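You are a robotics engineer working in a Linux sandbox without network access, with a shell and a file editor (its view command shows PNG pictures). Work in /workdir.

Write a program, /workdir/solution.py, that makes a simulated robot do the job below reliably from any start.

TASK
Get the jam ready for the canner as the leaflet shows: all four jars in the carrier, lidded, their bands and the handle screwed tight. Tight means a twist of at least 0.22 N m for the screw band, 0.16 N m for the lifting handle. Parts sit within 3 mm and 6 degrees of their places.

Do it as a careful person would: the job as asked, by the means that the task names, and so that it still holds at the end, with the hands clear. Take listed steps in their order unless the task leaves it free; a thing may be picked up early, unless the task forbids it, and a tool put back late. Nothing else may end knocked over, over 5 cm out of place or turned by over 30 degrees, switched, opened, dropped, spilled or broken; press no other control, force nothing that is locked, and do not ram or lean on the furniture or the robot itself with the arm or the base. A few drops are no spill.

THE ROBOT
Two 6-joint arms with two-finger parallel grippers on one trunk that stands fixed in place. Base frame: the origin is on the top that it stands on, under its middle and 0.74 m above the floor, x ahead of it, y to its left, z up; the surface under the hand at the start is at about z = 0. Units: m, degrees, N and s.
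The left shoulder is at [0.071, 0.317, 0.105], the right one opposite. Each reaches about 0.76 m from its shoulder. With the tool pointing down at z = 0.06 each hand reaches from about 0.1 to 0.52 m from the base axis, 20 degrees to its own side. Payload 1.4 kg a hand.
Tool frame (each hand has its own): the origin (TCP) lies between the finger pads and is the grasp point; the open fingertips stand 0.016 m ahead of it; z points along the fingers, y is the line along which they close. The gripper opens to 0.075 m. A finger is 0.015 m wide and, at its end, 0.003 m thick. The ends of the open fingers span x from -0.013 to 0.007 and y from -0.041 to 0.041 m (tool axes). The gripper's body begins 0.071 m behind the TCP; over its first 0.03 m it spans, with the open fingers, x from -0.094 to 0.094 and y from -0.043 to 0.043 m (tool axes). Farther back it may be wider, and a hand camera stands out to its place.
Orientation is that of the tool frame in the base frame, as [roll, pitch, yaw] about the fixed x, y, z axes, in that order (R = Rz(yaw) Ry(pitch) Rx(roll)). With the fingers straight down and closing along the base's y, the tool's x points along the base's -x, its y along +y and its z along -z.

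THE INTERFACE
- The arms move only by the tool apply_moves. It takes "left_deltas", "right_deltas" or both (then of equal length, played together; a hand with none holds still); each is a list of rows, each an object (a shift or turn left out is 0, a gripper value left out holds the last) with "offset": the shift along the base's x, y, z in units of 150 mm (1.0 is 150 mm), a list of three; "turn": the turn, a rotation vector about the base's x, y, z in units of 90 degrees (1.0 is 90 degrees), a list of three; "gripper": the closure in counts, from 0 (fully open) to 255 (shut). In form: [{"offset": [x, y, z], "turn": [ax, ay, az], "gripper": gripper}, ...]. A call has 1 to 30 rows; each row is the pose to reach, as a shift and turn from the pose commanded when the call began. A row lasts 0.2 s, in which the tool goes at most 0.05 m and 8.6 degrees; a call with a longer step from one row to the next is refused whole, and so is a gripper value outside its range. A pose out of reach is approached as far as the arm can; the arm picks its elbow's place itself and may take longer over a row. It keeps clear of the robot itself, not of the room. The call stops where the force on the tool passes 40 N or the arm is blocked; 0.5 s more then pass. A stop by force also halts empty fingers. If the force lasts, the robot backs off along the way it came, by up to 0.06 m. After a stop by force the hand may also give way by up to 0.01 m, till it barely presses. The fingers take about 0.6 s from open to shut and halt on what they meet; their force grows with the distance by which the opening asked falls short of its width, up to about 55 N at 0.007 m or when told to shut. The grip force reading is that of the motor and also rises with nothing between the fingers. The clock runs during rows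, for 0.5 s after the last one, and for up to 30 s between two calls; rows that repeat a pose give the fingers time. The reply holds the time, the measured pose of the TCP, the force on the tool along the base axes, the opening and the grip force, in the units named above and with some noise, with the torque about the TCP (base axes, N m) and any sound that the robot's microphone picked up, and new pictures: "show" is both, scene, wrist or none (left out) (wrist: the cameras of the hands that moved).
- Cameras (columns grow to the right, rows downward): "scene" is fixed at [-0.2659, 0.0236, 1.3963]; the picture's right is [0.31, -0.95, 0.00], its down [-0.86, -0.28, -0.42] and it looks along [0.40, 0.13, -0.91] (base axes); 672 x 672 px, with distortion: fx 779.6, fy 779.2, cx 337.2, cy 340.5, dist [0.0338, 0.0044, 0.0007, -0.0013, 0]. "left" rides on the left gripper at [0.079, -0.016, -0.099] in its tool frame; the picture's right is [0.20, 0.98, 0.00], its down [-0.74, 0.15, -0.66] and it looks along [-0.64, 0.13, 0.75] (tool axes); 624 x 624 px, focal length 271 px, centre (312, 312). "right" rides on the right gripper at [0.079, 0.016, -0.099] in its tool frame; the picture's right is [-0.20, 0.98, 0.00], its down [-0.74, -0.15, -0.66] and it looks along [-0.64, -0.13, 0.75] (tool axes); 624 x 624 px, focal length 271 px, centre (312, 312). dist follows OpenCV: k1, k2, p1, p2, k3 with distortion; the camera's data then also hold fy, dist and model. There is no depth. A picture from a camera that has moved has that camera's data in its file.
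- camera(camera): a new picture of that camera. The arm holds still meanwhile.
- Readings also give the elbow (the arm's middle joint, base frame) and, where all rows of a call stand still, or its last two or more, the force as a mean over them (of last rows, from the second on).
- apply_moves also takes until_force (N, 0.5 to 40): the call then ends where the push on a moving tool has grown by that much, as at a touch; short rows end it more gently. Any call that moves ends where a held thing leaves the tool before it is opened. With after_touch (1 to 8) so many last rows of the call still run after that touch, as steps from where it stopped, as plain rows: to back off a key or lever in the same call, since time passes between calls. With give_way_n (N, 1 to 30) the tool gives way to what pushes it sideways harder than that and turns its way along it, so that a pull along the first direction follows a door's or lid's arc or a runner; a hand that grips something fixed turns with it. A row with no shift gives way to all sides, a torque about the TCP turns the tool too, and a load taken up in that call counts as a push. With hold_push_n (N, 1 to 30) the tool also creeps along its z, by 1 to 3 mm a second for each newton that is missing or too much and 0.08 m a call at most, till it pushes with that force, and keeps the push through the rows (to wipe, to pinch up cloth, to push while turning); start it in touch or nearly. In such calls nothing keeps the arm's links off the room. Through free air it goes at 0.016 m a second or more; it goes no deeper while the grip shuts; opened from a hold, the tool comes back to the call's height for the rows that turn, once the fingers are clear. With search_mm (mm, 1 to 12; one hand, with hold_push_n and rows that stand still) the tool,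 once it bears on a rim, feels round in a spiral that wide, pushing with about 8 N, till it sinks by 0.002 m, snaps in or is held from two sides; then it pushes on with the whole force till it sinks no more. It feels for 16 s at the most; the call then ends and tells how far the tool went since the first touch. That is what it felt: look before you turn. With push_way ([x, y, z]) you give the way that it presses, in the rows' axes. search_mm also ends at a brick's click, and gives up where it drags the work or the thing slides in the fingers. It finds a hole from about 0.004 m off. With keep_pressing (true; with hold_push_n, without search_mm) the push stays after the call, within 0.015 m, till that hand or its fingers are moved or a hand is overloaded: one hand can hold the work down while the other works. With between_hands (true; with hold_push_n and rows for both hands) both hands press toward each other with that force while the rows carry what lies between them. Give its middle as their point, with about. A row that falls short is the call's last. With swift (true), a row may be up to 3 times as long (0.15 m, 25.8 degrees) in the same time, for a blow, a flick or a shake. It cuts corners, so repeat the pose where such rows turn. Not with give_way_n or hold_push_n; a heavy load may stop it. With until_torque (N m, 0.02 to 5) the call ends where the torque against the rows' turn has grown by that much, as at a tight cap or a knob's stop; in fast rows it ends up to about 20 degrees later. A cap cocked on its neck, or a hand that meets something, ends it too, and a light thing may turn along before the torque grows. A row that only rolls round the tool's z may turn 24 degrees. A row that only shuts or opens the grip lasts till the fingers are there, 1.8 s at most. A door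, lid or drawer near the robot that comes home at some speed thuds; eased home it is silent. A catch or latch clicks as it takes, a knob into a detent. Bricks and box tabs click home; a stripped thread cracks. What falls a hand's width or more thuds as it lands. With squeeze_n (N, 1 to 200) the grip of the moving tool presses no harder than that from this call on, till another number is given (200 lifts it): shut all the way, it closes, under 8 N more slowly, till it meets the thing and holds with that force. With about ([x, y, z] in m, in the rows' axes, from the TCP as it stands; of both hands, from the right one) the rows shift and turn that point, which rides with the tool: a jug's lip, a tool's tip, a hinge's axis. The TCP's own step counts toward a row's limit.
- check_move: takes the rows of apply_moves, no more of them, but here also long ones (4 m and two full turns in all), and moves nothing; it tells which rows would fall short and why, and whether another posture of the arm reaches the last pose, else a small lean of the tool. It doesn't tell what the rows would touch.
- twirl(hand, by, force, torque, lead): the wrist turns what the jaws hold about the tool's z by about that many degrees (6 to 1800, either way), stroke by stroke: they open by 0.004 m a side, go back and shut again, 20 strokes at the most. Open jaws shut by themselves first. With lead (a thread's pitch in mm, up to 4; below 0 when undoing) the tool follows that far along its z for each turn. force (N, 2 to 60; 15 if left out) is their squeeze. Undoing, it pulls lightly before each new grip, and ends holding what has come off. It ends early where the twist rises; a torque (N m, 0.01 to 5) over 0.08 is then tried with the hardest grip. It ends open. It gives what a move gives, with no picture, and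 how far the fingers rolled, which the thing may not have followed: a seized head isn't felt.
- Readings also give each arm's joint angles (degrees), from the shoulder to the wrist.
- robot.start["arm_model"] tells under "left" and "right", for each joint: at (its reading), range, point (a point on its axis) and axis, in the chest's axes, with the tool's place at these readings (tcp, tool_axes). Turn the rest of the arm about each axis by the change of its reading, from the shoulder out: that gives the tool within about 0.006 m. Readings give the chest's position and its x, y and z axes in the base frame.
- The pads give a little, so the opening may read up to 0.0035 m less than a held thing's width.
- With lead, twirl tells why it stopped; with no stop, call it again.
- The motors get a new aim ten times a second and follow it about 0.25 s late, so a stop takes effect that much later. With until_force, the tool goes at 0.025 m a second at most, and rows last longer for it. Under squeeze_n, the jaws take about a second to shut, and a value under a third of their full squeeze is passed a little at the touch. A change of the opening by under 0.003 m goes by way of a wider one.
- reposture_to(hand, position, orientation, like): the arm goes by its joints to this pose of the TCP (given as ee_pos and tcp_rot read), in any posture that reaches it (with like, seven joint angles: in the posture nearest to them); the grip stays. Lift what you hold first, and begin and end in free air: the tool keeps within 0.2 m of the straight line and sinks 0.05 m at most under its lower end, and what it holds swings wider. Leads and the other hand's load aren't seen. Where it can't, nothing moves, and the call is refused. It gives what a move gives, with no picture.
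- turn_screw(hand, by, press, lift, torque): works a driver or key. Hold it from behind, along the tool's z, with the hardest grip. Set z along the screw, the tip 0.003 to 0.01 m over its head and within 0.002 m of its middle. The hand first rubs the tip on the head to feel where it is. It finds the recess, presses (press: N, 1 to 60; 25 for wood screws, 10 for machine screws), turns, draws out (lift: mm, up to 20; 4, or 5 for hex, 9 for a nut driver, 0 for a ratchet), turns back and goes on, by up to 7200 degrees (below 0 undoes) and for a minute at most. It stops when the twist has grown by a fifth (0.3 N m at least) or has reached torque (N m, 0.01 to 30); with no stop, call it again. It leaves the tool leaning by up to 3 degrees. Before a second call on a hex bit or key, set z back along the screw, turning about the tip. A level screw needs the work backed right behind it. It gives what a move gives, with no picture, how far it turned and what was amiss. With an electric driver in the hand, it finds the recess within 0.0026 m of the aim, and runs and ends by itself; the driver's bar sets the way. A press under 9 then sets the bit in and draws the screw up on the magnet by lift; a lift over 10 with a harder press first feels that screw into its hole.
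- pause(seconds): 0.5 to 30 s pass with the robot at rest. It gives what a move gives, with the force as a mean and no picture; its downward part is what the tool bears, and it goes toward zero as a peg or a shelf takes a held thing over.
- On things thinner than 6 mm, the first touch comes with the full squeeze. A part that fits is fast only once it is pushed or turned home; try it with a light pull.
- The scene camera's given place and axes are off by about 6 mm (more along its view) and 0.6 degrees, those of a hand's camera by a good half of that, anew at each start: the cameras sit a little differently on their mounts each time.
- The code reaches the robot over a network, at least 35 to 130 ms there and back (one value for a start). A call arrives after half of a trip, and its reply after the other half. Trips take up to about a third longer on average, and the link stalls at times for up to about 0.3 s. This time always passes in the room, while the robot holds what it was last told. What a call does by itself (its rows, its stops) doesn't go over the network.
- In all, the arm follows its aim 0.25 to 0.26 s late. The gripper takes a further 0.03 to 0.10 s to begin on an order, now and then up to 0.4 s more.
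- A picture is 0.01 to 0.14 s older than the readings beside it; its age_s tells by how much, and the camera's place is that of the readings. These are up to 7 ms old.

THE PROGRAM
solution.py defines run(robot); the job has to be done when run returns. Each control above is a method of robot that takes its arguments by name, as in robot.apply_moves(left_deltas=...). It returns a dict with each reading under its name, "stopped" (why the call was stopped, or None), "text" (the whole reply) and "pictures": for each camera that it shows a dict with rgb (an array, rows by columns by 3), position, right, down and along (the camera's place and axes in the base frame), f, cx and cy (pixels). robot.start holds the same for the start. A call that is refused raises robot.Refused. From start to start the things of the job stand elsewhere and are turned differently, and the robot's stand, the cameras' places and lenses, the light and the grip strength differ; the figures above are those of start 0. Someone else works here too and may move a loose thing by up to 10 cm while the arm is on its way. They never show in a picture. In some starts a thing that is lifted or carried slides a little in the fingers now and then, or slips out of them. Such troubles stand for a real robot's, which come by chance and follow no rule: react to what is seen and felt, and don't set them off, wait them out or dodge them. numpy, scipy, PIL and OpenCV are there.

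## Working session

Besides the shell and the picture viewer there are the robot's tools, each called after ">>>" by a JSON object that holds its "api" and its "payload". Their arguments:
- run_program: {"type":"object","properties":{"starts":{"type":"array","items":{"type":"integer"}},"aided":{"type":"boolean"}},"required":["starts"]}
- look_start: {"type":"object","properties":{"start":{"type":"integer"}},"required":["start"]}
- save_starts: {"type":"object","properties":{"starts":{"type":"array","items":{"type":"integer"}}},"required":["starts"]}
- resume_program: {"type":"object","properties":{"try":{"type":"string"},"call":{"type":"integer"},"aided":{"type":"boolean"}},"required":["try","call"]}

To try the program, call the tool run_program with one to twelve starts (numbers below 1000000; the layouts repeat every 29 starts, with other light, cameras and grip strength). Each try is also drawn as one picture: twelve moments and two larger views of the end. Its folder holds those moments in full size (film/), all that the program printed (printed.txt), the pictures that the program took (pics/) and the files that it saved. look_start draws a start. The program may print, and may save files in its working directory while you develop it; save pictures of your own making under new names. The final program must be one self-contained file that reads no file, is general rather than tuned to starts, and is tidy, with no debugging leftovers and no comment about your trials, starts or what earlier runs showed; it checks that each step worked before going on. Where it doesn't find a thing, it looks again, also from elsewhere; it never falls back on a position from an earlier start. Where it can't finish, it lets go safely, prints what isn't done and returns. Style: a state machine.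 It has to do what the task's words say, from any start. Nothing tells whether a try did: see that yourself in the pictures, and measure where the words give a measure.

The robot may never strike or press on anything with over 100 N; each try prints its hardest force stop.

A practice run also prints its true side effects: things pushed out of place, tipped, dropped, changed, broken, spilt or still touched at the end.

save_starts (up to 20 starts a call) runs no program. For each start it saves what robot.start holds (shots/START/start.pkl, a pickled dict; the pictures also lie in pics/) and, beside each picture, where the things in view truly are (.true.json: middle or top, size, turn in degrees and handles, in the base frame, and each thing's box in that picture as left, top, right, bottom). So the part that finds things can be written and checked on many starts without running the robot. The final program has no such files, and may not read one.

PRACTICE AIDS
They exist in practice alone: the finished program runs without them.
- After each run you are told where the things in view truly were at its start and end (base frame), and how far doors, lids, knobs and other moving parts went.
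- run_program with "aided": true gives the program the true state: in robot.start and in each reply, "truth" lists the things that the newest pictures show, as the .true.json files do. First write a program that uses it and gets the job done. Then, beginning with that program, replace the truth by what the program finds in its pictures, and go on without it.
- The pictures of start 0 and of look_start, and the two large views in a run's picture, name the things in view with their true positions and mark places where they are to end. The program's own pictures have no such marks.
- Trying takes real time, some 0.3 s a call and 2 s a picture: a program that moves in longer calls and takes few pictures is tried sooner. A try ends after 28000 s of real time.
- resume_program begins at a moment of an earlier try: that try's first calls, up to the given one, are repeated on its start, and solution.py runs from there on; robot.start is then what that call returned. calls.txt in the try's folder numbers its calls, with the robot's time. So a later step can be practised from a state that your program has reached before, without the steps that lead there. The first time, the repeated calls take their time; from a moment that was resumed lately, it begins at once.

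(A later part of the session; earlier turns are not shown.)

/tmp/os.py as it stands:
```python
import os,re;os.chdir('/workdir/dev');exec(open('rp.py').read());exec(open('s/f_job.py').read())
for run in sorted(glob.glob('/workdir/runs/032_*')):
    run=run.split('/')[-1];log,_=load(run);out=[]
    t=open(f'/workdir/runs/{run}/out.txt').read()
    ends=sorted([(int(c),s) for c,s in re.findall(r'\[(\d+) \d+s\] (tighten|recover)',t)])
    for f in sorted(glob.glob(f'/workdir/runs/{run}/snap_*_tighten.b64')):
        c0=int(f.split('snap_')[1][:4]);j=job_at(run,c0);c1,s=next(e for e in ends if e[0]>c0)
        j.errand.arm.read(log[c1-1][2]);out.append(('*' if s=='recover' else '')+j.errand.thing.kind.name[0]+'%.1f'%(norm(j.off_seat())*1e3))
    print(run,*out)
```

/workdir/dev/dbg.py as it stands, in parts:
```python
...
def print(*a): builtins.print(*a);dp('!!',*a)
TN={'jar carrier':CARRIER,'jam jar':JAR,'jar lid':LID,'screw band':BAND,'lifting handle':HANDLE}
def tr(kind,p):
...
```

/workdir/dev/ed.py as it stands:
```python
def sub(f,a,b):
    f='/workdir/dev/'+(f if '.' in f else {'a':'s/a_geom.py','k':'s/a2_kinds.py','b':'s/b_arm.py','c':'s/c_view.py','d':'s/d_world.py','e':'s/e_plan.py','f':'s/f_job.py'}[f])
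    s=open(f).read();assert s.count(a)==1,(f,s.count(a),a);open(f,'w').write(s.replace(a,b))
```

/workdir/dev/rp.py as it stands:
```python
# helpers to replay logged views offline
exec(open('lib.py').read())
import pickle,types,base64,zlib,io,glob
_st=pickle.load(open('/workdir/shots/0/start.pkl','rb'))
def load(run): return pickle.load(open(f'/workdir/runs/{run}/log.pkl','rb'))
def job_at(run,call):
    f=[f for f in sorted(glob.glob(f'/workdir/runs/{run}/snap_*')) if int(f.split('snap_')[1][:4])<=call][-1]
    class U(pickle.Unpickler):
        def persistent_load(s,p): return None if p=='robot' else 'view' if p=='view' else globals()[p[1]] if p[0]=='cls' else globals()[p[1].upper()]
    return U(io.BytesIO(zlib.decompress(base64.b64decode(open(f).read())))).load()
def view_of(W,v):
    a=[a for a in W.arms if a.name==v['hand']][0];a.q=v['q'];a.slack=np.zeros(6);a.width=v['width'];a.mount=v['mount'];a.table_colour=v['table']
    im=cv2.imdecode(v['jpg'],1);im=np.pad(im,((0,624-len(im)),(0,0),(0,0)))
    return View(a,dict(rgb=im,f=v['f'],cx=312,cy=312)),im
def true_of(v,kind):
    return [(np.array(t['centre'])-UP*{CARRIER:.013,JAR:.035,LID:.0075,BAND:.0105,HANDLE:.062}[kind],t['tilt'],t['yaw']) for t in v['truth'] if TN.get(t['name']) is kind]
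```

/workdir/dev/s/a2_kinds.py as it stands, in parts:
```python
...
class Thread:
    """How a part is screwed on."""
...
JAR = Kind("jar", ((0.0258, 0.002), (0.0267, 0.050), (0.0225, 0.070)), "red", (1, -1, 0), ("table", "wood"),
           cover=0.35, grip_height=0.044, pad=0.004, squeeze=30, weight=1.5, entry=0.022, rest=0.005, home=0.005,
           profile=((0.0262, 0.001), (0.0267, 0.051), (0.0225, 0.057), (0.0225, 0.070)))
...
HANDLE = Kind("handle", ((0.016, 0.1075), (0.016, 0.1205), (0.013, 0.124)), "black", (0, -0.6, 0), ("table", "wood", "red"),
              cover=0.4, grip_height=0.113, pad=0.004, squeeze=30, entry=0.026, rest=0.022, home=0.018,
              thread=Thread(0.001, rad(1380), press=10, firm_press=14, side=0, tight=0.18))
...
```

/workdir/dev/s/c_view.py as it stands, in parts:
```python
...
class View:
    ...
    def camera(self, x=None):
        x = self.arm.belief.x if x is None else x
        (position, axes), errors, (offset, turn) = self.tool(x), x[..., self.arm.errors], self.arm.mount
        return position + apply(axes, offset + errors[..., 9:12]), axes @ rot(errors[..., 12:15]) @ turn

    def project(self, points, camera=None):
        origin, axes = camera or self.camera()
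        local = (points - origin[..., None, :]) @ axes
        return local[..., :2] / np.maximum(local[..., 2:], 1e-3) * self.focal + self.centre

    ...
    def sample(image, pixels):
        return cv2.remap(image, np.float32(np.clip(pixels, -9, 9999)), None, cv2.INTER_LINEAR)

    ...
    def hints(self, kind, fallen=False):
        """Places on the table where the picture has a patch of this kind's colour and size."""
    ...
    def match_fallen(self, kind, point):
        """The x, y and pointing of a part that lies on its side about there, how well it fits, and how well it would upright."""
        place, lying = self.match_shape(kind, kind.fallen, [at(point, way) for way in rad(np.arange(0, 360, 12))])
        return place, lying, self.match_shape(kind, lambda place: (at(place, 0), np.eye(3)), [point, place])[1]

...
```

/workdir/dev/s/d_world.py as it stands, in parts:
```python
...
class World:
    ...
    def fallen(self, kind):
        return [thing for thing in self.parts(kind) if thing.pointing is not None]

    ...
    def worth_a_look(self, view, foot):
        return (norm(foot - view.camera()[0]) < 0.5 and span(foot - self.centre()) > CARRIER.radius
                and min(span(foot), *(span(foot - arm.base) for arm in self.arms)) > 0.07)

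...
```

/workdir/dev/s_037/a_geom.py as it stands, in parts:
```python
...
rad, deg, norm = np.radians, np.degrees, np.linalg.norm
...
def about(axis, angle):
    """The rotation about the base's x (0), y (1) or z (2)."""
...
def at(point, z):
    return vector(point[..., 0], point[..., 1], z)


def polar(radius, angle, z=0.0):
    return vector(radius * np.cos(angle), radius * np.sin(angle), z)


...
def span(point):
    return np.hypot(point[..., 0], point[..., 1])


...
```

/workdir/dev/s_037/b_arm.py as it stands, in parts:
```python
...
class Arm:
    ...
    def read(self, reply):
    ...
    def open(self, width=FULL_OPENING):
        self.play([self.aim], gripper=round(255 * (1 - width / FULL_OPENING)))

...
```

View /tmp/h_fallen.png

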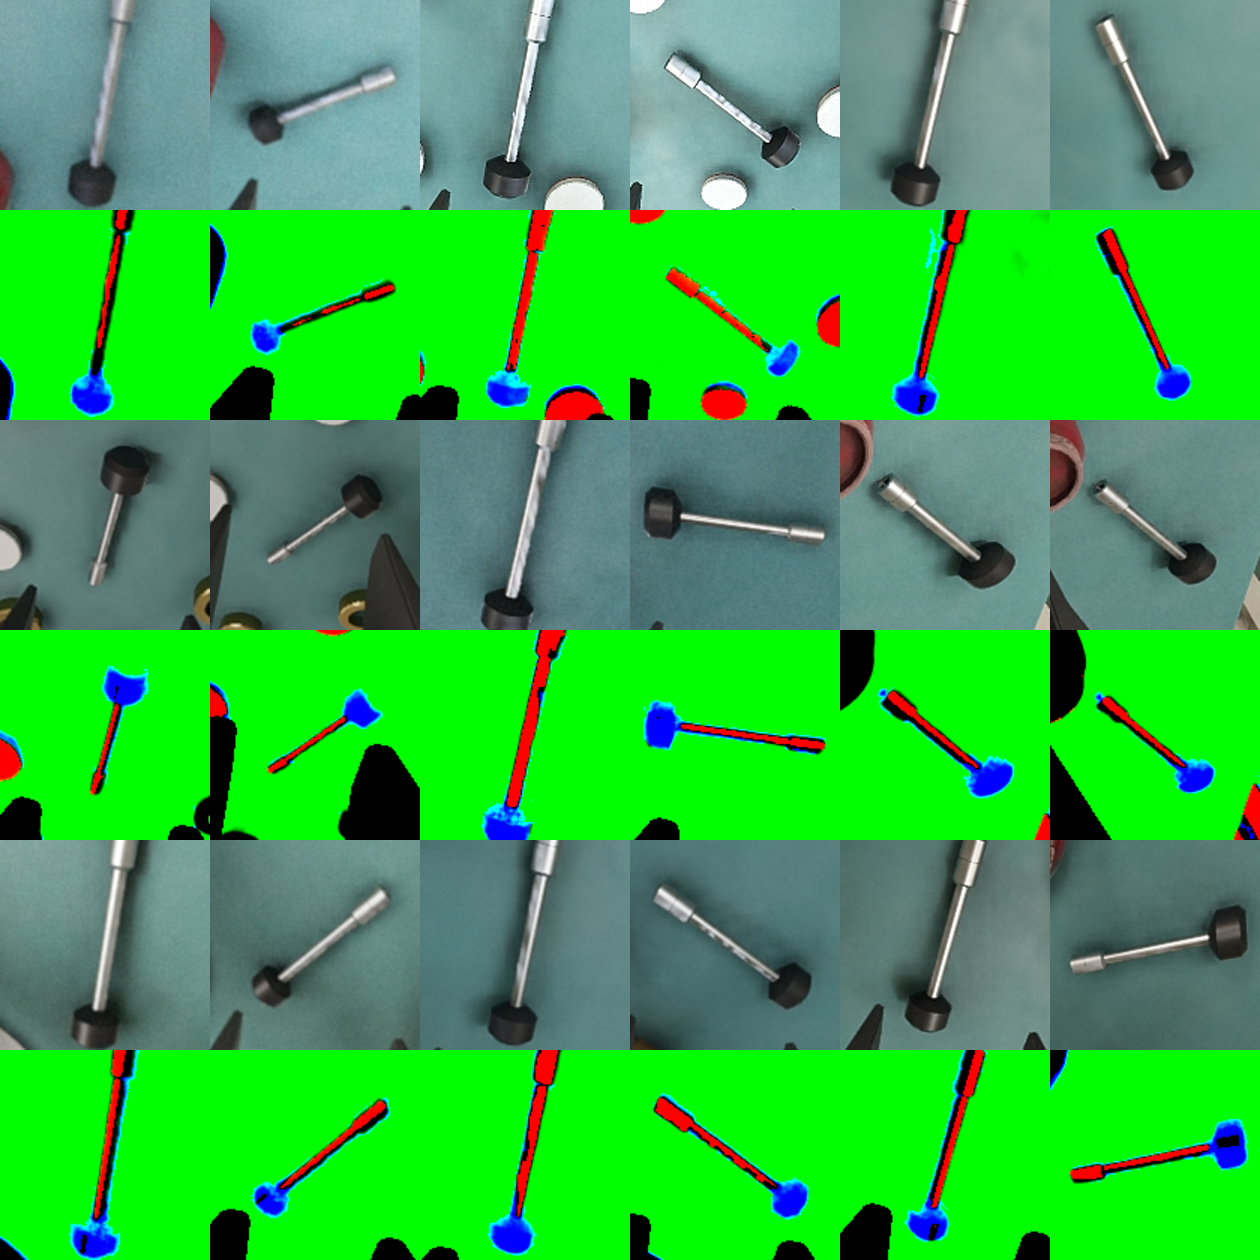

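```bash
cd /workdir/dev; python - <<'P'
from ed import sub
sub('k','''    profile: tuple = ()     # the circles that make its shape, if it can be stood up again after a fall
''','''    topple: float = 0       # how far it is tipped when it has fallen over ...
    profile: tuple = ()     # ... and the circles that make its shape then
''')
sub('k','about(1, np.pi / 2)','about(1, self.topple)')
sub('k','profile=((0.0262','topple=rad(90), profile=((0.0262')
sub('k','''              thread=Thread(0.001,''','''              topple=rad(85), profile=((0.007, 0), (0.007, 0.026), (0.004, 0.027), (0.004, 0.1), (0.016, 0.108), (0.016, 0.123)),
              thread=Thread(0.001,''')
sub('d','np.copysign(np.pi / 2, ','np.copysign(self.kind.topple, ')
sub('d','kind.profile and','kind.topple and')
sub('c','"teal": np.clip((0.3 - red) / 0.15, 0, 1)}','"teal": np.clip((0.3 - red) / 0.15, 0, 1) * (bright > -0.7)}')
P
cat > /tmp/s6.py <<'P'
import os,sys,time;os.chdir('/workdir/dev')
exec(open('rp.py').read())
for run in sys.argv[1:]:
    run='037_start'+run;log,views=load(run)
    vs=[v for v in views if any(t['name']=='lifting handle' and t['tilt']>70 for t in v['truth'] or []) and not v['job'][2]]
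    for v in vs[:10]:
        W=job_at(run,v['call']).world
        n=min(len(W.belief.x),len(v['x']));W.belief.x[:n]=v['x'][:n]
        view,im=view_of(W,v)
        t=[t for t in v['truth'] if t['name']=='lifting handle'][0];c=np.array(t['centre'])
        u=view.project(c[None])[0];vis=20<u[0]<604 and 20<u[1]<400 and norm(c-view.camera()[0])<.5
        out=[];t0=time.process_time();hs=[h for h in view.hints(HANDLE,True) if W.worth_a_look(view,h)]
        for h in hs:
            place,a,b=view.match_fallen(HANDLE,h)
            mid=at(place,0)-polar(.051,place[2])
            if span(mid-c)<.03: out.append(f'TRUE {a:.2f}/{b:.2f} err {span(mid-c)*1e3:.0f} {deg((place[2]-rad(t["yaw"])+np.pi/4)%(np.pi/2)-np.pi/4):.0f}')
            elif a>.45: out.append(f'false {a:.2f}/{b:.2f} {h[:2]*1e3}')
        print(run,v['call'],'vis' if vis else '---',f'{norm(c-view.camera()[0]):.2f}',len(hs),f'{time.process_time()-t0:.1f}s',out,flush=True)
P
python /tmp/s6.py 118 119 122 124 128 > /tmp/o1.txt 2>&1 & python /tmp/s6.py 130 131 134 136 143 > /tmp/o2.txt 2>&1; wait; cat /tmp/o1.txt /tmp/o2.txt | cut -c1-200; ls ../runs/032_start12 | head -3; grep -n "left the tool" -A14 ../runs/032_start12/out.txt | tail -32 | cut -c1-200
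```

```text
037_start118 89 vis 0.28 1 0.4s ['TRUE 0.48/-0.81 err 5 -2']
037_start118 90 vis 0.35 1 0.4s []
037_start118 92 --- 0.49 2 0.8s []
037_start118 93 --- 0.60 0 0.0s []
037_start118 94 --- 0.49 0 0.0s []
037_start118 95 --- 0.44 0 0.0s []
037_start118 96 vis 0.39 1 0.4s []
037_start118 97 --- 0.36 1 0.4s ['TRUE 0.47/-0.76 err 24 -32']
037_start118 100 --- 0.89 5 2.0s []
037_start118 101 --- 0.81 1 0.5s ['false 0.55/-0.73 [252.   4.]']
037_start119 87 vis 0.28 3 1.0s ['TRUE 0.48/0.07 err 3 3']
037_start119 88 vis 0.34 3 1.1s []
037_start119 89 vis 0.38 2 0.7s []
037_start119 90 --- 0.34 0 0.0s []
037_start119 91 --- 0.46 0 0.0s []
037_start119 92 --- 0.42 0 0.0s []
037_start119 93 --- 0.48 0 0.0s []
037_start119 94 --- 0.58 0 0.0s []
037_start119 97 vis 0.33 5 1.9s ['TRUE 0.46/-0.80 err 4 1', 'false 0.71/0.04 [  84. -212.]']
037_start119 98 --- 0.32 0 0.0s []
037_start122 172 vis 0.27 1 0.4s ['TRUE 0.52/-0.86 err 8 3']
037_start122 173 vis 0.32 1 0.4s ['TRUE 0.54/-0.76 err 9 2']
037_start122 175 --- 0.43 5 2.1s ['false 0.65/-0.21 [384. -76.]', 'false 0.67/0.22 [ 92. 220.]']
037_start122 176 --- 0.43 5 2.0s ['false 0.58/0.00 [384. -76.]', 'false 0.63/0.14 [ 92. 216.]']
037_start122 177 --- 0.43 5 1.9s ['false 0.58/0.00 [384. -76.]', 'false 0.63/0.19 [ 92. 216.]']
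037_start122 178 --- 0.56 1 0.4s []
037_start122 179 --- 0.47 0 0.0s []
037_start122 180 --- 0.38 0 0.0s []
037_start122 181 vis 0.33 2 0.9s ['false 0.57/-0.24 [ 76. 636.]', 'false 0.63/0.47 [ 96. 372.]']
037_start122 182 --- 0.35 0 0.0s []
037_start124 104 --- 0.24 3 1.1s []
037_start124 105 vis 0.34 2 0.8s ['TRUE 0.60/-0.42 err 5 13']
037_start124 106 vis 0.36 4 1.5s ['TRUE 0.56/-0.22 err 4 13']
037_start124 107 --- 0.31 0 0.0s []
037_start124 108 --- 0.38 6 1.4s []
037_start124 109 vis 0.37 1 0.4s ['TRUE 0.65/-0.52 err 4 15']
037_start124 110 --- 0.43 0 0.0s []
037_start124 111 --- 0.50 0 0.0s []
037_start124 114 vis 0.42 4 1.5s ['TRUE 0.44/0.09 err 5 11', 'false 0.65/0.24 [  88. -212.]']
037_start124 115 vis 0.42 4 1.5s ['TRUE 0.35/0.09 err 4 15', 'false 0.73/0.39 [  88. -216.]']
037_start128 94 vis 0.26 1 0.4s ['TRUE 0.55/0.04 err 2 12']
037_start128 95 vis 0.31 3 1.0s ['TRUE 0.52/-0.78 err 1 11']
037_start128 97 --- 0.38 5 2.0s ['false 0.64/0.25 [ 84. 212.]']
037_start128 98 --- 0.38 4 1.7s ['false 0.65/0.26 [ 84. 212.]']
037_start128 99 --- 0.38 4 1.7s ['false 0.61/0.14 [ 80. 212.]']
037_start128 100 --- 0.48 1 0.4s []
037_start128 101 --- 0.37 1 0.2s []
037_start128 102 vis 0.33 1 0.4s ['TRUE 0.45/-0.08 err 1 9']
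037_start128 103 vis 0.30 2 0.9s ['TRUE 0.48/-0.81 err 1 12', 'false 0.61/0.41 [ 84. 384.]']
037_start128 104 --- 0.30 0 0.0s []
037_start130 102 vis 0.30 0 0.0s []
037_start130 103 vis 0.36 1 0.3s ['TRUE 0.57/0.06 err 5 -12']
037_start130 105 --- 0.44 3 1.1s []
037_start130 106 --- 0.59 0 0.0s []
037_start130 107 --- 0.50 3 0.6s []
037_start130 108 --- 0.41 1 0.4s ['false 0.57/0.21 [244.  84.]']
037_start130 109 vis 0.35 2 0.9s ['TRUE 0.57/0.04 err 5 -12', 'false 0.60/0.47 [ 92. 368.]']
037_start130 110 --- 0.39 0 0.0s []
037_start130 113 --- 0.86 4 1.9s ['false 0.69/0.11 [  88. -212.]']
037_start130 114 --- 0.80 0 0.0s []
037_start131 102 vis 0.27 2 0.7s ['TRUE 0.34/-0.66 err 4 -5']
037_start131 103 vis 0.32 1 0.4s ['false 0.58/-0.19 [416. 368.]']
037_start131 105 --- 0.42 3 1.2s []
037_start131 106 --- 0.45 0 0.0s []
037_start131 107 vis 0.33 4 1.1s ['TRUE 0.66/-0.75 err 3 -3']
037_start131 108 vis 0.36 1 0.4s ['false 0.47/-0.15 [416. 368.]']
037_start131 109 vis 0.36 1 0.4s ['false 0.82/0.62 [404. 376.]']
037_start131 110 --- 0.33 0 0.0s []
037_start131 113 --- 0.75 4 1.7s ['false 0.76/0.41 [  88. -216.]']
037_start131 114 --- 0.75 3 1.4s ['false 0.74/0.32 [  88. -216.]']
037_start134 95 vis 0.27 2 0.8s ['TRUE 0.58/-0.83 err 3 -1']
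037_start134 96 vis 0.30 1 0.3s ['TRUE 0.57/-0.17 err 4 -2']
037_start134 98 --- 0.43 5 2.0s ['false 0.67/0.27 [ 88. 212.]', 'false 0.57/-0.04 [ 136. -152.]']
037_start134 99 --- 0.43 5 1.9s ['false 0.63/0.17 [ 88. 212.]', 'false 0.55/-0.06 [ 132. -152.]']
037_start134 100 --- 0.43 5 2.0s ['false 0.63/0.18 [ 88. 212.]', 'false 0.55/-0.06 [ 132. -152.]']
037_start134 101 --- 0.55 1 0.4s []
037_start134 102 --- 0.44 0 0.0s []
037_start134 103 --- 0.38 1 0.5s ['false 0.69/0.59 [416.  -8.]']
037_start134 104 vis 0.33 1 0.5s ['false 0.63/0.38 [ 88. 384.]']
037_start136 95 vis 0.28 2 0.7s ['false 0.60/0.40 [ 92. 368.]', 'TRUE 0.50/-0.85 err 3 4']
037_start136 97 vis 0.31 1 0.4s ['TRUE 0.60/-0.16 err 4 4']
037_start136 99 --- 0.49 5 1.9s ['false 0.74/0.26 [ 88. 216.]', 'false 0.49/-0.32 [ 124. -100.]']
037_start136 100 --- 0.48 5 1.9s ['false 0.46/-0.28 [ 128. -100.]', 'false 0.75/0.32 [ 88. 212.]']
037_start136 101 --- 0.48 5 1.8s ['false 0.78/0.40 [ 88. 216.]', 'false 0.50/-0.23 [ 124. -100.]']
037_start143 94 --- 0.22 0 0.0s []
037_start143 96 vis 0.32 0 0.0s []
037_start143 98 vis 0.33 4 1.4s []
037_start143 101 vis 0.30 1 0.5s []
037_start143 106 --- 0.55 5 2.1s ['false 0.69/0.06 [  88. -212.]']
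037_start143 107 vis 0.46 3 0.8s []
037_start143 113 --- 0.53 3 1.1s []
037_start143 114 vis 0.46 3 1.1s ['TRUE 0.43/-0.19 err 4 4']
calls.txt
film
film.png
76:!! carry: the left arm was stopped: stopped in row 16 (left hand): the held thing left the tool; the commanded pose is now the measured one
77-[135 383s] recover -> choose
78-[135 383s] choose === lid left lean 8 from [403.4 167.4] r368 roll -40 to 2 [309.7 270. ] r251 roll -50 stroke None 0.0 cost -2.0
79-[138 393s] approach seen-true [ 2.6  1.3 -0.5]
80-     settle [ 0.2 -1.   1.3] -> [ 0.2 -1.   1.3] [-0.1 -0.3  0. ] 0
81-     settle [ 0.9 -0.6  1.2] -> [ 0.9 -0.6  1.2] [-0.2 -0.5 -0. ] 0
82-[140 397s] grasp 
83-[141 399s] lift w 0.0433 grip [ 0.2 -0.3 13.9] tilt [0.4 0. ] sd [0.6 0.2 1. ] held True abs [ 2.5  0.2 -0.9] truetilt 1
84-[142 404s] carry w 0.0433 grip [ 0.3 -0.3 14. ] tilt [ 0.6 -0.3] sd [0.5 0.2 0.9] held True REL [-0.  -1.1 -1.1] dots True car True truetilt 1
85-     settle [ 0.2 -1.4 -1.7] -> [-0.1 -0.1 -1.3] [0.3 0.1 0.7] 1
86-[146 410s] place off [-1.6 -0.1 -1.3] F [ 1.5 -0.5  5.6] -> release
87-[148 413s] release 
88-[149 415s] check share 0.9 measured (array([-1.6, -0.2, -0.4]), False) true (array([-0.8,  0. ,  0. ]), 0) 
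89-[149 415s] choose === lid left lean 22 from [ 278.1 -136.3] r488 roll -50 to 0 [424.8 334.7] r366 roll -50 stroke None 0.0 cost -1.2
90-[153 428s] approach seen-true [ 1.7  1.2 -0.5]
--
120:    text 219 ['heard: thud', 'stopped in row 17 (left hand): the held thing left the tool; the commanded pose is now the measured one']
121:!! carry: the left arm was stopped: stopped in row 17 (left hand): the held thing left the tool; the commanded pose is now the measured one
122-[224 599s] recover -> choose
123-[224 599s] choose === lid left lean 0 from [370.  184.8] r331 roll -70 to 1 [334.9 360.6] r282 roll 70 stroke None 0.0 cost 2.3
124-[228 612s] approach seen-true [ 2.8  1.9 -2.5]
125-     settle [-0.2 -2.   1.4] -> [ 0.2 -0.7  1.5] [-0.1 -0.2  0.7] 1
126-     settle [ 0.2 -0.1  2.1] -> [0.3 0.2 0.7] [-0.1 -0.2 -0.8] 1
127-[232 620s] grasp 
128-[233 623s] lift w 0.0435 grip [-3.7  0.3 15.8] tilt [0.2 1.4] sd [0.7 0.2 1. ] held True abs [ 2.4 -2.1 -6.2] truetilt 10
129-[235 633s] carry w 0.0435 grip [-2.8  0.6 14.6] tilt [0.3 2.3] sd [0.5 0.2 0.9] held True REL [-0.8  3.2 -4.7] dots True car True truetilt 8
130-     settle [ 0.3 -0.2 -0.5] -> [ 0.3 -0.2 -0.5] [ 0.2 -0.1 -0. ] 0
131-[238 637s] place off [-1.6 -0.1 -0.4] F [ 0.3 -0.6  4.7] -> release
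132-[240 639s] release 
133-!! The lid sits crooked.
134-[243 650s] check share 0.97 measured (array([ 0.2, -2.1,  0.1]), True) true (array([-1. , -2.2,  2. ]), 12) 
135-[245 658s] refit 
```

```bash
cd /workdir/dev; cat > /tmp/s7.py <<'P'
import os,sys,time;os.chdir('/workdir/dev')
exec(open('rp.py').read())
def parts(view,kind,place):
    camera,rings=view.camera(),np.array([polar(r,np.arange(24)*np.pi/12,z) for r,z in kind.profile])
    foot,axes=kind.fallen(place);c=np.int32(8*np.clip(view.project(foot+rings@axes.T,camera),0,623))
    shape=np.zeros((624,624),np.uint8)
    for pair in zip(c,c[1:]): cv2.fillConvexPoly(shape,cv2.convexHull(np.vstack(pair)),1,shift=3)
    t=view.colours['teal'];o=view.clear-t;d=[cv2.dilate(shape,np.ones((k,k))) for k in (1,3,5,7,9,11)]
    f=lambda m:(o*m).sum()/max((view.clear*m).sum(),1)
    axis=view.project(foot+np.linspace(.005,.095,20)[:,None]*axes[:,2],camera)
    return np.array([f(shape)]+[f(b-a) for a,b in zip(d,d[1:])]+[view.sample(view.colours['grey'],axis[None]).mean(),view.sample(view.rgb[...,0],axis[None]).mean()])
for run in sys.argv[1:]:
    run='037_start'+run;log,views=load(run)
    vs=[v for v in views if any(t['name']=='lifting handle' and t['tilt']>70 for t in v['truth'] or []) and not v['job'][2]]
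    for v in vs[:8]:
        W=job_at(run,v['call']).world
        n=min(len(W.belief.x),len(v['x']));W.belief.x[:n]=v['x'][:n]
        view,im=view_of(W,v)
        t=[t for t in v['truth'] if t['name']=='lifting handle'][0];c=np.array(t['centre'])
        for h in [h for h in view.hints(HANDLE,True) if W.worth_a_look(view,h)]:
            place,a,b=view.match_fallen(HANDLE,h)
            mid=at(place,0)-polar(.051,place[2]);knob=span(h-c)
            if span(mid-c)<.03 or a>.45 or abs(knob-.05)<.015: print(run[-3:],v['call'],'TRUE ' if span(mid-c)<.03 else 'MISS ' if abs(knob-.05)<.015 else 'false',f'{a:.2f}',parts(view,HANDLE,place),flush=True)
P
python /tmp/s7.py 118 119 122 124 128 > /tmp/o1.txt 2>&1 & python /tmp/s7.py 130 131 134 136 143 > /tmp/o2.txt 2>&1; wait; cat /tmp/o1.txt /tmp/o2.txt | sort -k3,3 | cut -c1-200
```

```text
118 90 MISS  0.45 [0.76 0.1  0.07 0.07 0.06 0.06 0.   0.65]
118 96 MISS  0.28 [0.82 0.   0.   0.   0.   0.   0.   0.29]
119 88 MISS  0.38 [0.72 0.12 0.05 0.04 0.04 0.04 0.04 0.66]
131 103 MISS  0.58 [0.84 0.14 0.08 0.07 0.05 0.05 0.01 0.45]
131 108 MISS  0.47 [0.88 0.14 0.01 0.   0.   0.   0.   0.64]
131 109 MISS  0.82 [0.98 0.44 0.07 0.07 0.07 0.07 0.   0.  ]
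118 89 TRUE  0.48 [0.74 0.02 0.   0.   0.   0.   1.   1.14]
118 97 TRUE  0.47 [0.8  0.22 0.1  0.06 0.04 0.06 0.   0.3 ]
119 87 TRUE  0.48 [0.76 0.07 0.02 0.01 0.   0.   1.   1.27]
122 172 TRUE  0.52 [0.84 0.27 0.12 0.07 0.06 0.01 1.   1.21]
122 173 TRUE  0.54 [0.78 0.05 0.02 0.   0.   0.   1.   1.37]
124 105 TRUE  0.60 [0.87 0.31 0.11 0.03 0.   0.   1.   0.92]
124 106 TRUE  0.56 [0.78 0.03 0.   0.   0.   0.   1.   1.28]
124 109 TRUE  0.65 [0.86 0.11 0.05 0.04 0.01 0.   0.59 0.59]
128 102 TRUE  0.45 [0.74 0.05 0.02 0.06 0.02 0.   1.   1.61]
128 94 TRUE  0.55 [0.79 0.05 0.02 0.01 0.   0.   1.   1.46]
128 95 TRUE  0.52 [0.78 0.07 0.01 0.   0.   0.   1.   1.58]
130 103 TRUE  0.57 [0.82 0.15 0.06 0.04 0.02 0.01 0.96 1.08]
130 109 TRUE  0.57 [0.8  0.06 0.03 0.01 0.01 0.03 0.97 1.29]
131 102 TRUE  0.34 [0.85 0.43 0.35 0.29 0.23 0.13 1.   0.97]
131 107 TRUE  0.66 [0.85 0.11 0.02 0.   0.   0.   0.9  1.45]
134 95 TRUE  0.58 [0.86 0.28 0.1  0.03 0.   0.   1.   1.27]
134 96 TRUE  0.57 [0.79 0.04 0.   0.   0.   0.   1.   1.59]
136 95 TRUE  0.50 [0.85 0.37 0.16 0.08 0.06 0.06 1.   1.06]
136 97 TRUE  0.60 [0.82 0.12 0.01 0.   0.   0.   1.   1.35]
143 114 TRUE  0.43 [0.86 0.32 0.26 0.27 0.28 0.29 0.85 0.8 ]
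122 175 false 0.65 [0.87 0.19 0.01 0.   0.   0.   0.19 0.69]
122 175 false 0.67 [0.96 0.54 0.16 0.16 0.16 0.17 0.   0.  ]
122 176 false 0.58 [0.84 0.23 0.05 0.01 0.   0.   0.24 0.73]
122 176 false 0.63 [0.89 0.39 0.11 0.09 0.07 0.06 0.   0.  ]
122 177 false 0.58 [0.84 0.23 0.06 0.   0.   0.   0.2  0.73]
122 177 false 0.63 [0.88 0.29 0.11 0.09 0.08 0.06 0.   0.  ]
128 97 false 0.64 [0.92 0.48 0.12 0.11 0.11 0.12 0.   0.  ]
128 98 false 0.65 [0.91 0.44 0.11 0.11 0.11 0.13 0.   0.  ]
128 99 false 0.61 [0.88 0.48 0.11 0.07 0.06 0.04 0.   0.  ]
130 108 false 0.57 [0.97 0.52 0.31 0.32 0.32 0.32 0.   0.  ]
130 109 false 0.60 [0.99 0.52 0.33 0.33 0.33 0.33 0.   0.  ]
134 100 false 0.55 [0.87 0.38 0.17 0.05 0.02 0.02 0.15 0.53]
134 100 false 0.63 [0.89 0.44 0.11 0.08 0.07 0.06 0.   0.  ]
134 103 false 0.69 [0.91 0.28 0.09 0.03 0.   0.   0.05 0.09]
134 98 false 0.57 [0.88 0.32 0.13 0.09 0.04 0.02 0.2  0.55]
134 98 false 0.67 [0.98 0.62 0.25 0.23 0.22 0.21 0.   0.  ]
134 99 false 0.55 [0.86 0.3  0.11 0.07 0.03 0.02 0.16 0.55]
134 99 false 0.63 [0.89 0.41 0.11 0.09 0.08 0.07 0.   0.  ]
136 100 false 0.46 [0.86 0.43 0.22 0.13 0.09 0.07 0.15 0.6 ]
136 100 false 0.75 [0.97 0.53 0.14 0.14 0.13 0.13 0.   0.  ]
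136 101 false 0.50 [0.86 0.4  0.18 0.12 0.08 0.07 0.15 0.6 ]
136 101 false 0.78 [0.99 0.52 0.15 0.14 0.14 0.14 0.   0.  ]
136 95 false 0.60 [0.97 0.61 0.23 0.23 0.25 0.25 0.   0.  ]
136 99 false 0.49 [0.87 0.4  0.2  0.13 0.08 0.06 0.15 0.62]
136 99 false 0.74 [0.98 0.56 0.17 0.17 0.17 0.17 0.   0.  ]
143 106 false 0.69 [0.89 0.29 0.06 0.04 0.03 0.02 0.   0.  ]
```

```bash
cd /workdir/dev; python - <<'P'
from ed import sub
sub('k','''    topple: float = 0       # how far it is tipped when it has fallen over ...
    profile: tuple = ()     # ... and the circles that make its shape then
''','''    topple: float = 0       # how far it is tipped when it has fallen over, ...
    profile: tuple = ()     # ... the circles that make its shape then ...
    flank: str = ""         # ... and the colour of its side
''')
sub('k','(0.0225, 0.057), (0.0225, 0.070)))','(0.0225, 0.057), (0.0225, 0.070)), flank="red")')
sub('k','''(0.004, 0.027), (0.004, 0.1), (0.016, 0.108), (0.016, 0.123)),
              thread''','''(0.003, 0.027), (0.003, 0.1), (0.016, 0.108), (0.016, 0.123)),
              flank="grey", thread''')
sub('c','''            return (inside[1] - inside[0]) / max(sum(inside), 0.7) - around[1] / max(sum(around), 0.1)
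''','''            side = self.project(foot + np.linspace(0.1, 0.7, 12)[None, :, None] * kind.height * axes[:, 2], camera)
            return ((inside[1] - inside[0]) / max(sum(inside), 0.7) - around[1] / max(sum(around), 0.1)
                    + self.sample(self.colours[kind.flank], side).mean()) / 2
''')
sub('c','rad(np.arange(0, 360, 12))','rad(np.arange(0, 360, 8))')
P
cat > /tmp/s8.py <<'P'
import os,sys,time;os.chdir('/workdir/dev')
exec(open('rp.py').read())
for run in sys.argv[1:]:
  run='037_start'+run;log,views=load(run)
  for kind,name in((JAR,'jam jar'),(HANDLE,'lifting handle')):
    vs=[v for v in views if any(t['name']==name and t['tilt']>70 and t['centre'][2]<.03 for t in v['truth'] or []) and not v['job'][2]]
    for v in vs[:9]:
        W=job_at(run,v['call']).world
        n=min(len(W.belief.x),len(v['x']));W.belief.x[:n]=v['x'][:n]
        view,im=view_of(W,v)
        t=[t for t in v['truth'] if t['name']==name and t['tilt']>70][0];c=np.array(t['centre'])
        u=view.project(c[None])[0];vis=20<u[0]<604 and 20<u[1]<400 and norm(c-view.camera()[0])<.5
        out=[];hs=[h for h in view.hints(kind,True) if W.worth_a_look(view,h)];best=None
        for place,a,b in sorted((view.match_fallen(kind,h) for h in hs),key=lambda m:-m[1]):
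            mid=at(place,0)-polar(kind.grip_height-kind.height/2,place[2])
            if span(mid-c)<.045:
                if not best: best=1;out.append(f'TRUE {a:.2f}/{b:.2f} err {span(mid-c)*1e3:.0f} pt {deg(place[2])%360:.0f}')
            elif a>.6 and a>b: out.append(f'false {a:.2f}/{b:.2f} {place[:2]*1e3}')
        if out or vis: print(kind.name,run[-3:],v['call'],v['state'],'vis' if vis else '---',f'{norm(c-view.camera()[0]):.2f}',len(hs),out,flush=True)
P
python /tmp/s8.py 118 119 122 124 126 128 > /tmp/o1.txt 2>&1 & python /tmp/s8.py 130 131 134 136 141 143 > /tmp/o2.txt 2>&1; wait; cat /tmp/o1.txt /tmp/o2.txt | sort -s -k1,1| cut -c1-200
```

```text
handle 118 89 recover vis 0.28 1 ['TRUE 0.77/-0.40 err 6 pt 26']
handle 118 90 recover vis 0.35 1 ['TRUE 0.72/-0.08 err 8 pt 23']
handle 118 96 survey vis 0.39 1 ['TRUE 0.46/-0.03 err 7 pt 25']
handle 118 97 survey --- 0.36 1 ['TRUE 0.35/-0.29 err 7 pt 20']
handle 119 87 recover vis 0.28 3 ['TRUE 0.78/0.06 err 4 pt 309']
handle 119 88 recover vis 0.34 3 ['TRUE 0.69/-0.06 err 6 pt 307']
handle 119 89 survey vis 0.38 2 []
handle 119 97 survey vis 0.33 5 ['TRUE 0.77/-0.31 err 5 pt 309']
handle 122 172 recover vis 0.27 1 ['TRUE 0.76/-0.16 err 8 pt 116']
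handle 122 173 recover vis 0.32 1 ['TRUE 0.81/-0.26 err 9 pt 117']
handle 122 181 survey vis 0.33 2 ['TRUE 0.80/-0.06 err 9 pt 116']
handle 124 105 recover vis 0.34 2 ['TRUE 0.76/0.21 err 4 pt 89']
handle 124 106 survey vis 0.36 4 ['TRUE 0.82/-0.08 err 3 pt 90']
handle 124 109 survey vis 0.37 1 ['TRUE 0.67/-0.10 err 4 pt 91']
handle 124 114 survey vis 0.42 4 ['TRUE 0.74/0.18 err 5 pt 89']
handle 126 78 approach vis 0.29 2 ['TRUE 0.72/0.13 err 6 pt 195']
handle 126 82 approach --- 0.31 2 ['false 0.64/0.17 [196.  272.2]']
handle 126 102 survey vis 0.30 6 ['TRUE 0.77/0.27 err 2 pt 195']
handle 126 105 survey vis 0.27 1 ['TRUE 0.71/0.03 err 1 pt 197']
handle 128 94 recover vis 0.26 1 ['TRUE 0.78/0.17 err 2 pt 322']
handle 128 95 recover vis 0.31 3 ['TRUE 0.81/-0.23 err 2 pt 321']
handle 128 102 survey vis 0.33 1 ['TRUE 0.78/-0.30 err 0 pt 321']
handle 128 103 survey vis 0.30 2 ['TRUE 0.78/-0.34 err 2 pt 320']
handle 130 102 recover vis 0.30 0 []
handle 130 103 recover vis 0.36 1 ['TRUE 0.80/0.09 err 5 pt 126']
handle 130 109 survey vis 0.35 2 ['TRUE 0.80/0.11 err 5 pt 125']
handle 131 102 recover vis 0.27 2 ['TRUE 0.68/-0.21 err 2 pt 304']
handle 131 103 recover vis 0.32 1 ['TRUE 0.78/-0.05 err 3 pt 306']
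handle 131 107 survey vis 0.33 4 ['TRUE 0.85/-0.26 err 4 pt 305']
handle 131 108 survey vis 0.36 1 ['TRUE 0.47/0.03 err 3 pt 300']
handle 131 109 survey vis 0.36 1 ['TRUE 0.79/0.31 err 4 pt 305']
handle 134 95 recover vis 0.27 2 ['TRUE 0.78/-0.43 err 2 pt 98']
handle 134 96 recover vis 0.30 1 ['TRUE 0.85/-0.07 err 3 pt 97']
handle 134 104 survey vis 0.33 1 []
handle 136 95 recover vis 0.28 2 ['TRUE 0.74/-0.26 err 4 pt 146']
handle 136 97 recover vis 0.31 1 ['TRUE 0.85/-0.22 err 4 pt 145']
handle 143 96 recover vis 0.32 0 []
handle 143 98 survey vis 0.33 4 []
handle 143 101 survey vis 0.30 1 []
handle 143 107 survey vis 0.46 3 []
handle 143 114 survey vis 0.46 3 ['TRUE 0.73/-0.28 err 7 pt 240']
jar 118 56 recover --- 0.14 6 ['TRUE 0.80/0.55 err 23 pt 56', 'false 0.70/0.38 [346.  679.3]', 'false 0.66/0.64 [222. 606.]', 'false 0.62/0.32 [354.4 695. ]']
jar 118 57 recover vis 0.28 6 ['TRUE 0.85/0.77 err 6 pt 244']
jar 118 59 approach vis 0.21 6 ['false 0.79/0.78 [267.5 502. ]', 'TRUE 0.78/0.86 err 4 pt 54', 'false 0.78/0.76 [294.  510.5]', 'false 0.63/0.60 [262.5 611.5]']
jar 118 60 approach vis 0.16 6 ['TRUE 0.75/0.60 err 7 pt 53']
jar 119 51 recover vis 0.24 1 ['TRUE 0.84/0.74 err 2 pt 228']
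jar 119 53 recover vis 0.32 1 ['TRUE 0.85/0.60 err 3 pt 221']
jar 119 58 approach vis 0.21 1 ['TRUE 0.84/0.83 err 5 pt 46']
jar 119 59 approach vis 0.16 3 ['TRUE 0.84/0.67 err 8 pt 227', 'false 0.62/0.51 [298.  440.5]']
jar 122 59 recover vis 0.21 5 ['TRUE 0.78/0.67 err 20 pt 37', 'false 0.67/0.58 [131.5 381.5]']
jar 122 60 recover vis 0.31 6 ['TRUE 0.94/0.72 err 8 pt 125', 'false 0.80/0.76 [132.  415.8]', 'false 0.75/0.62 [486.  598.3]', 'false 0.67/0.65 [457.  565.7]']
jar 122 62 approach vis 0.23 2 ['TRUE 0.72/0.67 err 20 pt 42']
jar 122 63 approach vis 0.16 2 ['TRUE 0.83/0.72 err 9 pt 123']
jar 122 75 check vis 0.17 4 ['TRUE 0.83/0.71 err 1 pt 35']
jar 122 77 approach vis 0.23 5 ['TRUE 0.82/0.73 err 1 pt 35']
jar 122 78 approach vis 0.16 4 ['TRUE 0.87/0.70 err 1 pt 35', 'false 0.78/0.63 [147.  425.5]', 'false 0.78/0.63 [147.  398.5]']
jar 122 89 check vis 0.17 2 ['TRUE 0.78/0.69 err 5 pt 150']
jar 122 91 approach vis 0.21 4 ['false 0.72/0.65 [142.7 407.2]', 'TRUE 0.64/0.71 err 19 pt 67']
jar 124 67 recover vis 0.24 1 ['TRUE 0.76/0.68 err 17 pt 302']
jar 124 68 recover vis 0.32 2 ['TRUE 0.87/0.72 err 3 pt 30']
jar 124 70 approach vis 0.20 2 ['TRUE 0.74/0.71 err 6 pt 17']
jar 124 71 approach vis 0.18 2 ['TRUE 0.74/0.71 err 6 pt 18']
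jar 126 54 recover --- 0.12 1 ['TRUE 0.78/0.44 err 44 pt 92']
jar 126 55 recover vis 0.28 2 ['TRUE 0.84/0.73 err 3 pt 274']
jar 126 57 approach vis 0.24 1 ['TRUE 0.85/0.69 err 3 pt 273']
jar 126 58 approach vis 0.17 2 ['TRUE 0.84/0.75 err 2 pt 273']
jar 126 69 check vis 0.18 6 ['TRUE 0.78/0.75 err 4 pt 300', 'false 0.70/0.53 [492.5 571. ]']
jar 126 73 approach vis 0.25 4 ['TRUE 0.84/0.69 err 4 pt 286', 'false 0.77/0.67 [218.2 436. ]']
jar 126 74 approach vis 0.22 3 ['TRUE 0.92/0.74 err 1 pt 288']
jar 126 78 approach vis 0.20 5 ['TRUE 0.83/0.70 err 3 pt 287', 'false 0.83/0.64 [479.  527.3]']
jar 126 82 approach vis 0.25 3 ['TRUE 0.85/0.69 err 4 pt 287', 'false 0.78/0.77 [219. 439.]']
jar 128 57 recover vis 0.15 4 ['TRUE 0.87/0.66 err 5 pt 270', 'false 0.68/0.65 [ 42.  628.7]', 'false 0.64/0.50 [ -5.6 664.6]']
jar 128 59 recover vis 0.31 4 ['TRUE 0.77/0.61 err 6 pt 72', 'false 0.76/0.62 [404. 468.]']
jar 128 61 approach vis 0.21 5 ['TRUE 0.91/0.88 err 3 pt 273', 'false 0.70/0.60 [ 63.7 593.3]', 'false 0.68/0.54 [ 48.2 610.3]']
jar 128 62 approach vis 0.15 5 ['TRUE 0.83/0.66 err 2 pt 270', 'false 0.69/0.53 [-61. 744.]']
jar 130 65 recover --- 0.12 4 ['TRUE 0.72/0.62 err 26 pt 108']
jar 130 67 recover vis 0.28 9 ['TRUE 0.91/0.63 err 2 pt 122', 'false 0.72/0.64 [473.5 500. ]', 'false 0.60/0.37 [611.5 412.7]']
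jar 130 69 approach vis 0.26 3 ['false 0.94/0.93 [445.2 630.2]', 'false 0.82/0.77 [443.7 464. ]', 'TRUE 0.82/0.68 err 2 pt 120']
jar 130 70 approach vis 0.18 2 ['TRUE 0.82/0.69 err 3 pt 121']
jar 131 48 recover --- 0.11 1 ['TRUE 0.68/0.34 err 39 pt 112']
jar 131 50 recover vis 0.27 1 ['TRUE 0.77/0.63 err 5 pt 316']
jar 131 56 approach vis 0.21 1 ['TRUE 0.85/0.75 err 2 pt 120']
jar 131 57 approach vis 0.16 2 ['TRUE 0.84/0.73 err 4 pt 300']
jar 131 71 check vis 0.17 1 ['TRUE 0.94/0.75 err 2 pt 68']
jar 131 73 approach vis 0.22 1 ['TRUE 0.92/0.73 err 4 pt 67']
jar 131 74 approach vis 0.18 1 ['TRUE 0.92/0.71 err 2 pt 67']
jar 134 60 recover vis 0.23 2 ['TRUE 0.88/0.73 err 3 pt 233']
jar 134 62 recover vis 0.27 3 ['TRUE 0.80/0.59 err 1 pt 224']
jar 134 68 approach vis 0.21 2 ['TRUE 0.76/0.78 err 5 pt 238']
jar 134 69 approach vis 0.16 4 ['TRUE 0.79/0.73 err 5 pt 238', 'false 0.62/0.57 [255.5 126. ]']
jar 136 52 recover vis 0.13 2 ['TRUE 0.88/0.44 err 7 pt 294']
jar 136 53 recover vis 0.29 1 ['TRUE 0.71/0.73 err 2 pt 116']
jar 136 55 approach vis 0.24 2 ['TRUE 0.72/0.68 err 17 pt 34']
jar 136 56 approach vis 0.18 2 ['TRUE 0.69/0.68 err 16 pt 69']
jar 136 66 check vis 0.19 2 ['TRUE 0.74/0.66 err 21 pt 59']
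jar 136 68 approach vis 0.20 2 ['TRUE 0.78/0.79 err 5 pt 343']
jar 136 69 approach vis 0.16 3 ['TRUE 0.70/0.65 err 7 pt 341']
jar 141 61 recover vis 0.23 1 ['TRUE 0.73/0.70 err 5 pt 63']
jar 141 63 recover vis 0.32 2 ['TRUE 0.87/0.59 err 3 pt 55']
jar 141 66 approach vis 0.18 4 ['TRUE 0.76/0.75 err 4 pt 55', 'false 0.71/0.57 [151.7 195.5]']
jar 141 67 approach vis 0.16 5 ['TRUE 0.73/0.69 err 4 pt 49', 'false 0.62/0.58 [175.5 206. ]']
jar 141 112 carry vis 0.16 4 ['TRUE 0.61/0.63 err 7 pt 45']
jar 143 58 recover --- 0.13 6 ['TRUE 0.73/0.43 err 44 pt 20', 'false 0.68/0.66 [379.8 342.5]', 'false 0.66/0.45 [270.5 486. ]', 'false 0.62/0.44 [423. 474.]']
jar 143 60 recover vis 0.28 2 ['TRUE 0.75/0.62 err 3 pt 26']
jar 143 63 approach vis 0.22 7 ['TRUE 0.90/0.81 err 1 pt 205', 'false 0.67/0.61 [242. 505.]', 'false 0.66/0.59 [243.  504.5]', 'false 0.60/0.57 [197.8 486.5]']
jar 143 64 approach vis 0.16 6 ['TRUE 0.80/0.66 err 3 pt 206', 'false 0.67/0.46 [416.8 472.2]', 'false 0.64/0.49 [300.2 536. ]', 'false 0.62/0.36 [133. 515.]', 'false 0.60/0.38 [165.5 479.3]']
```

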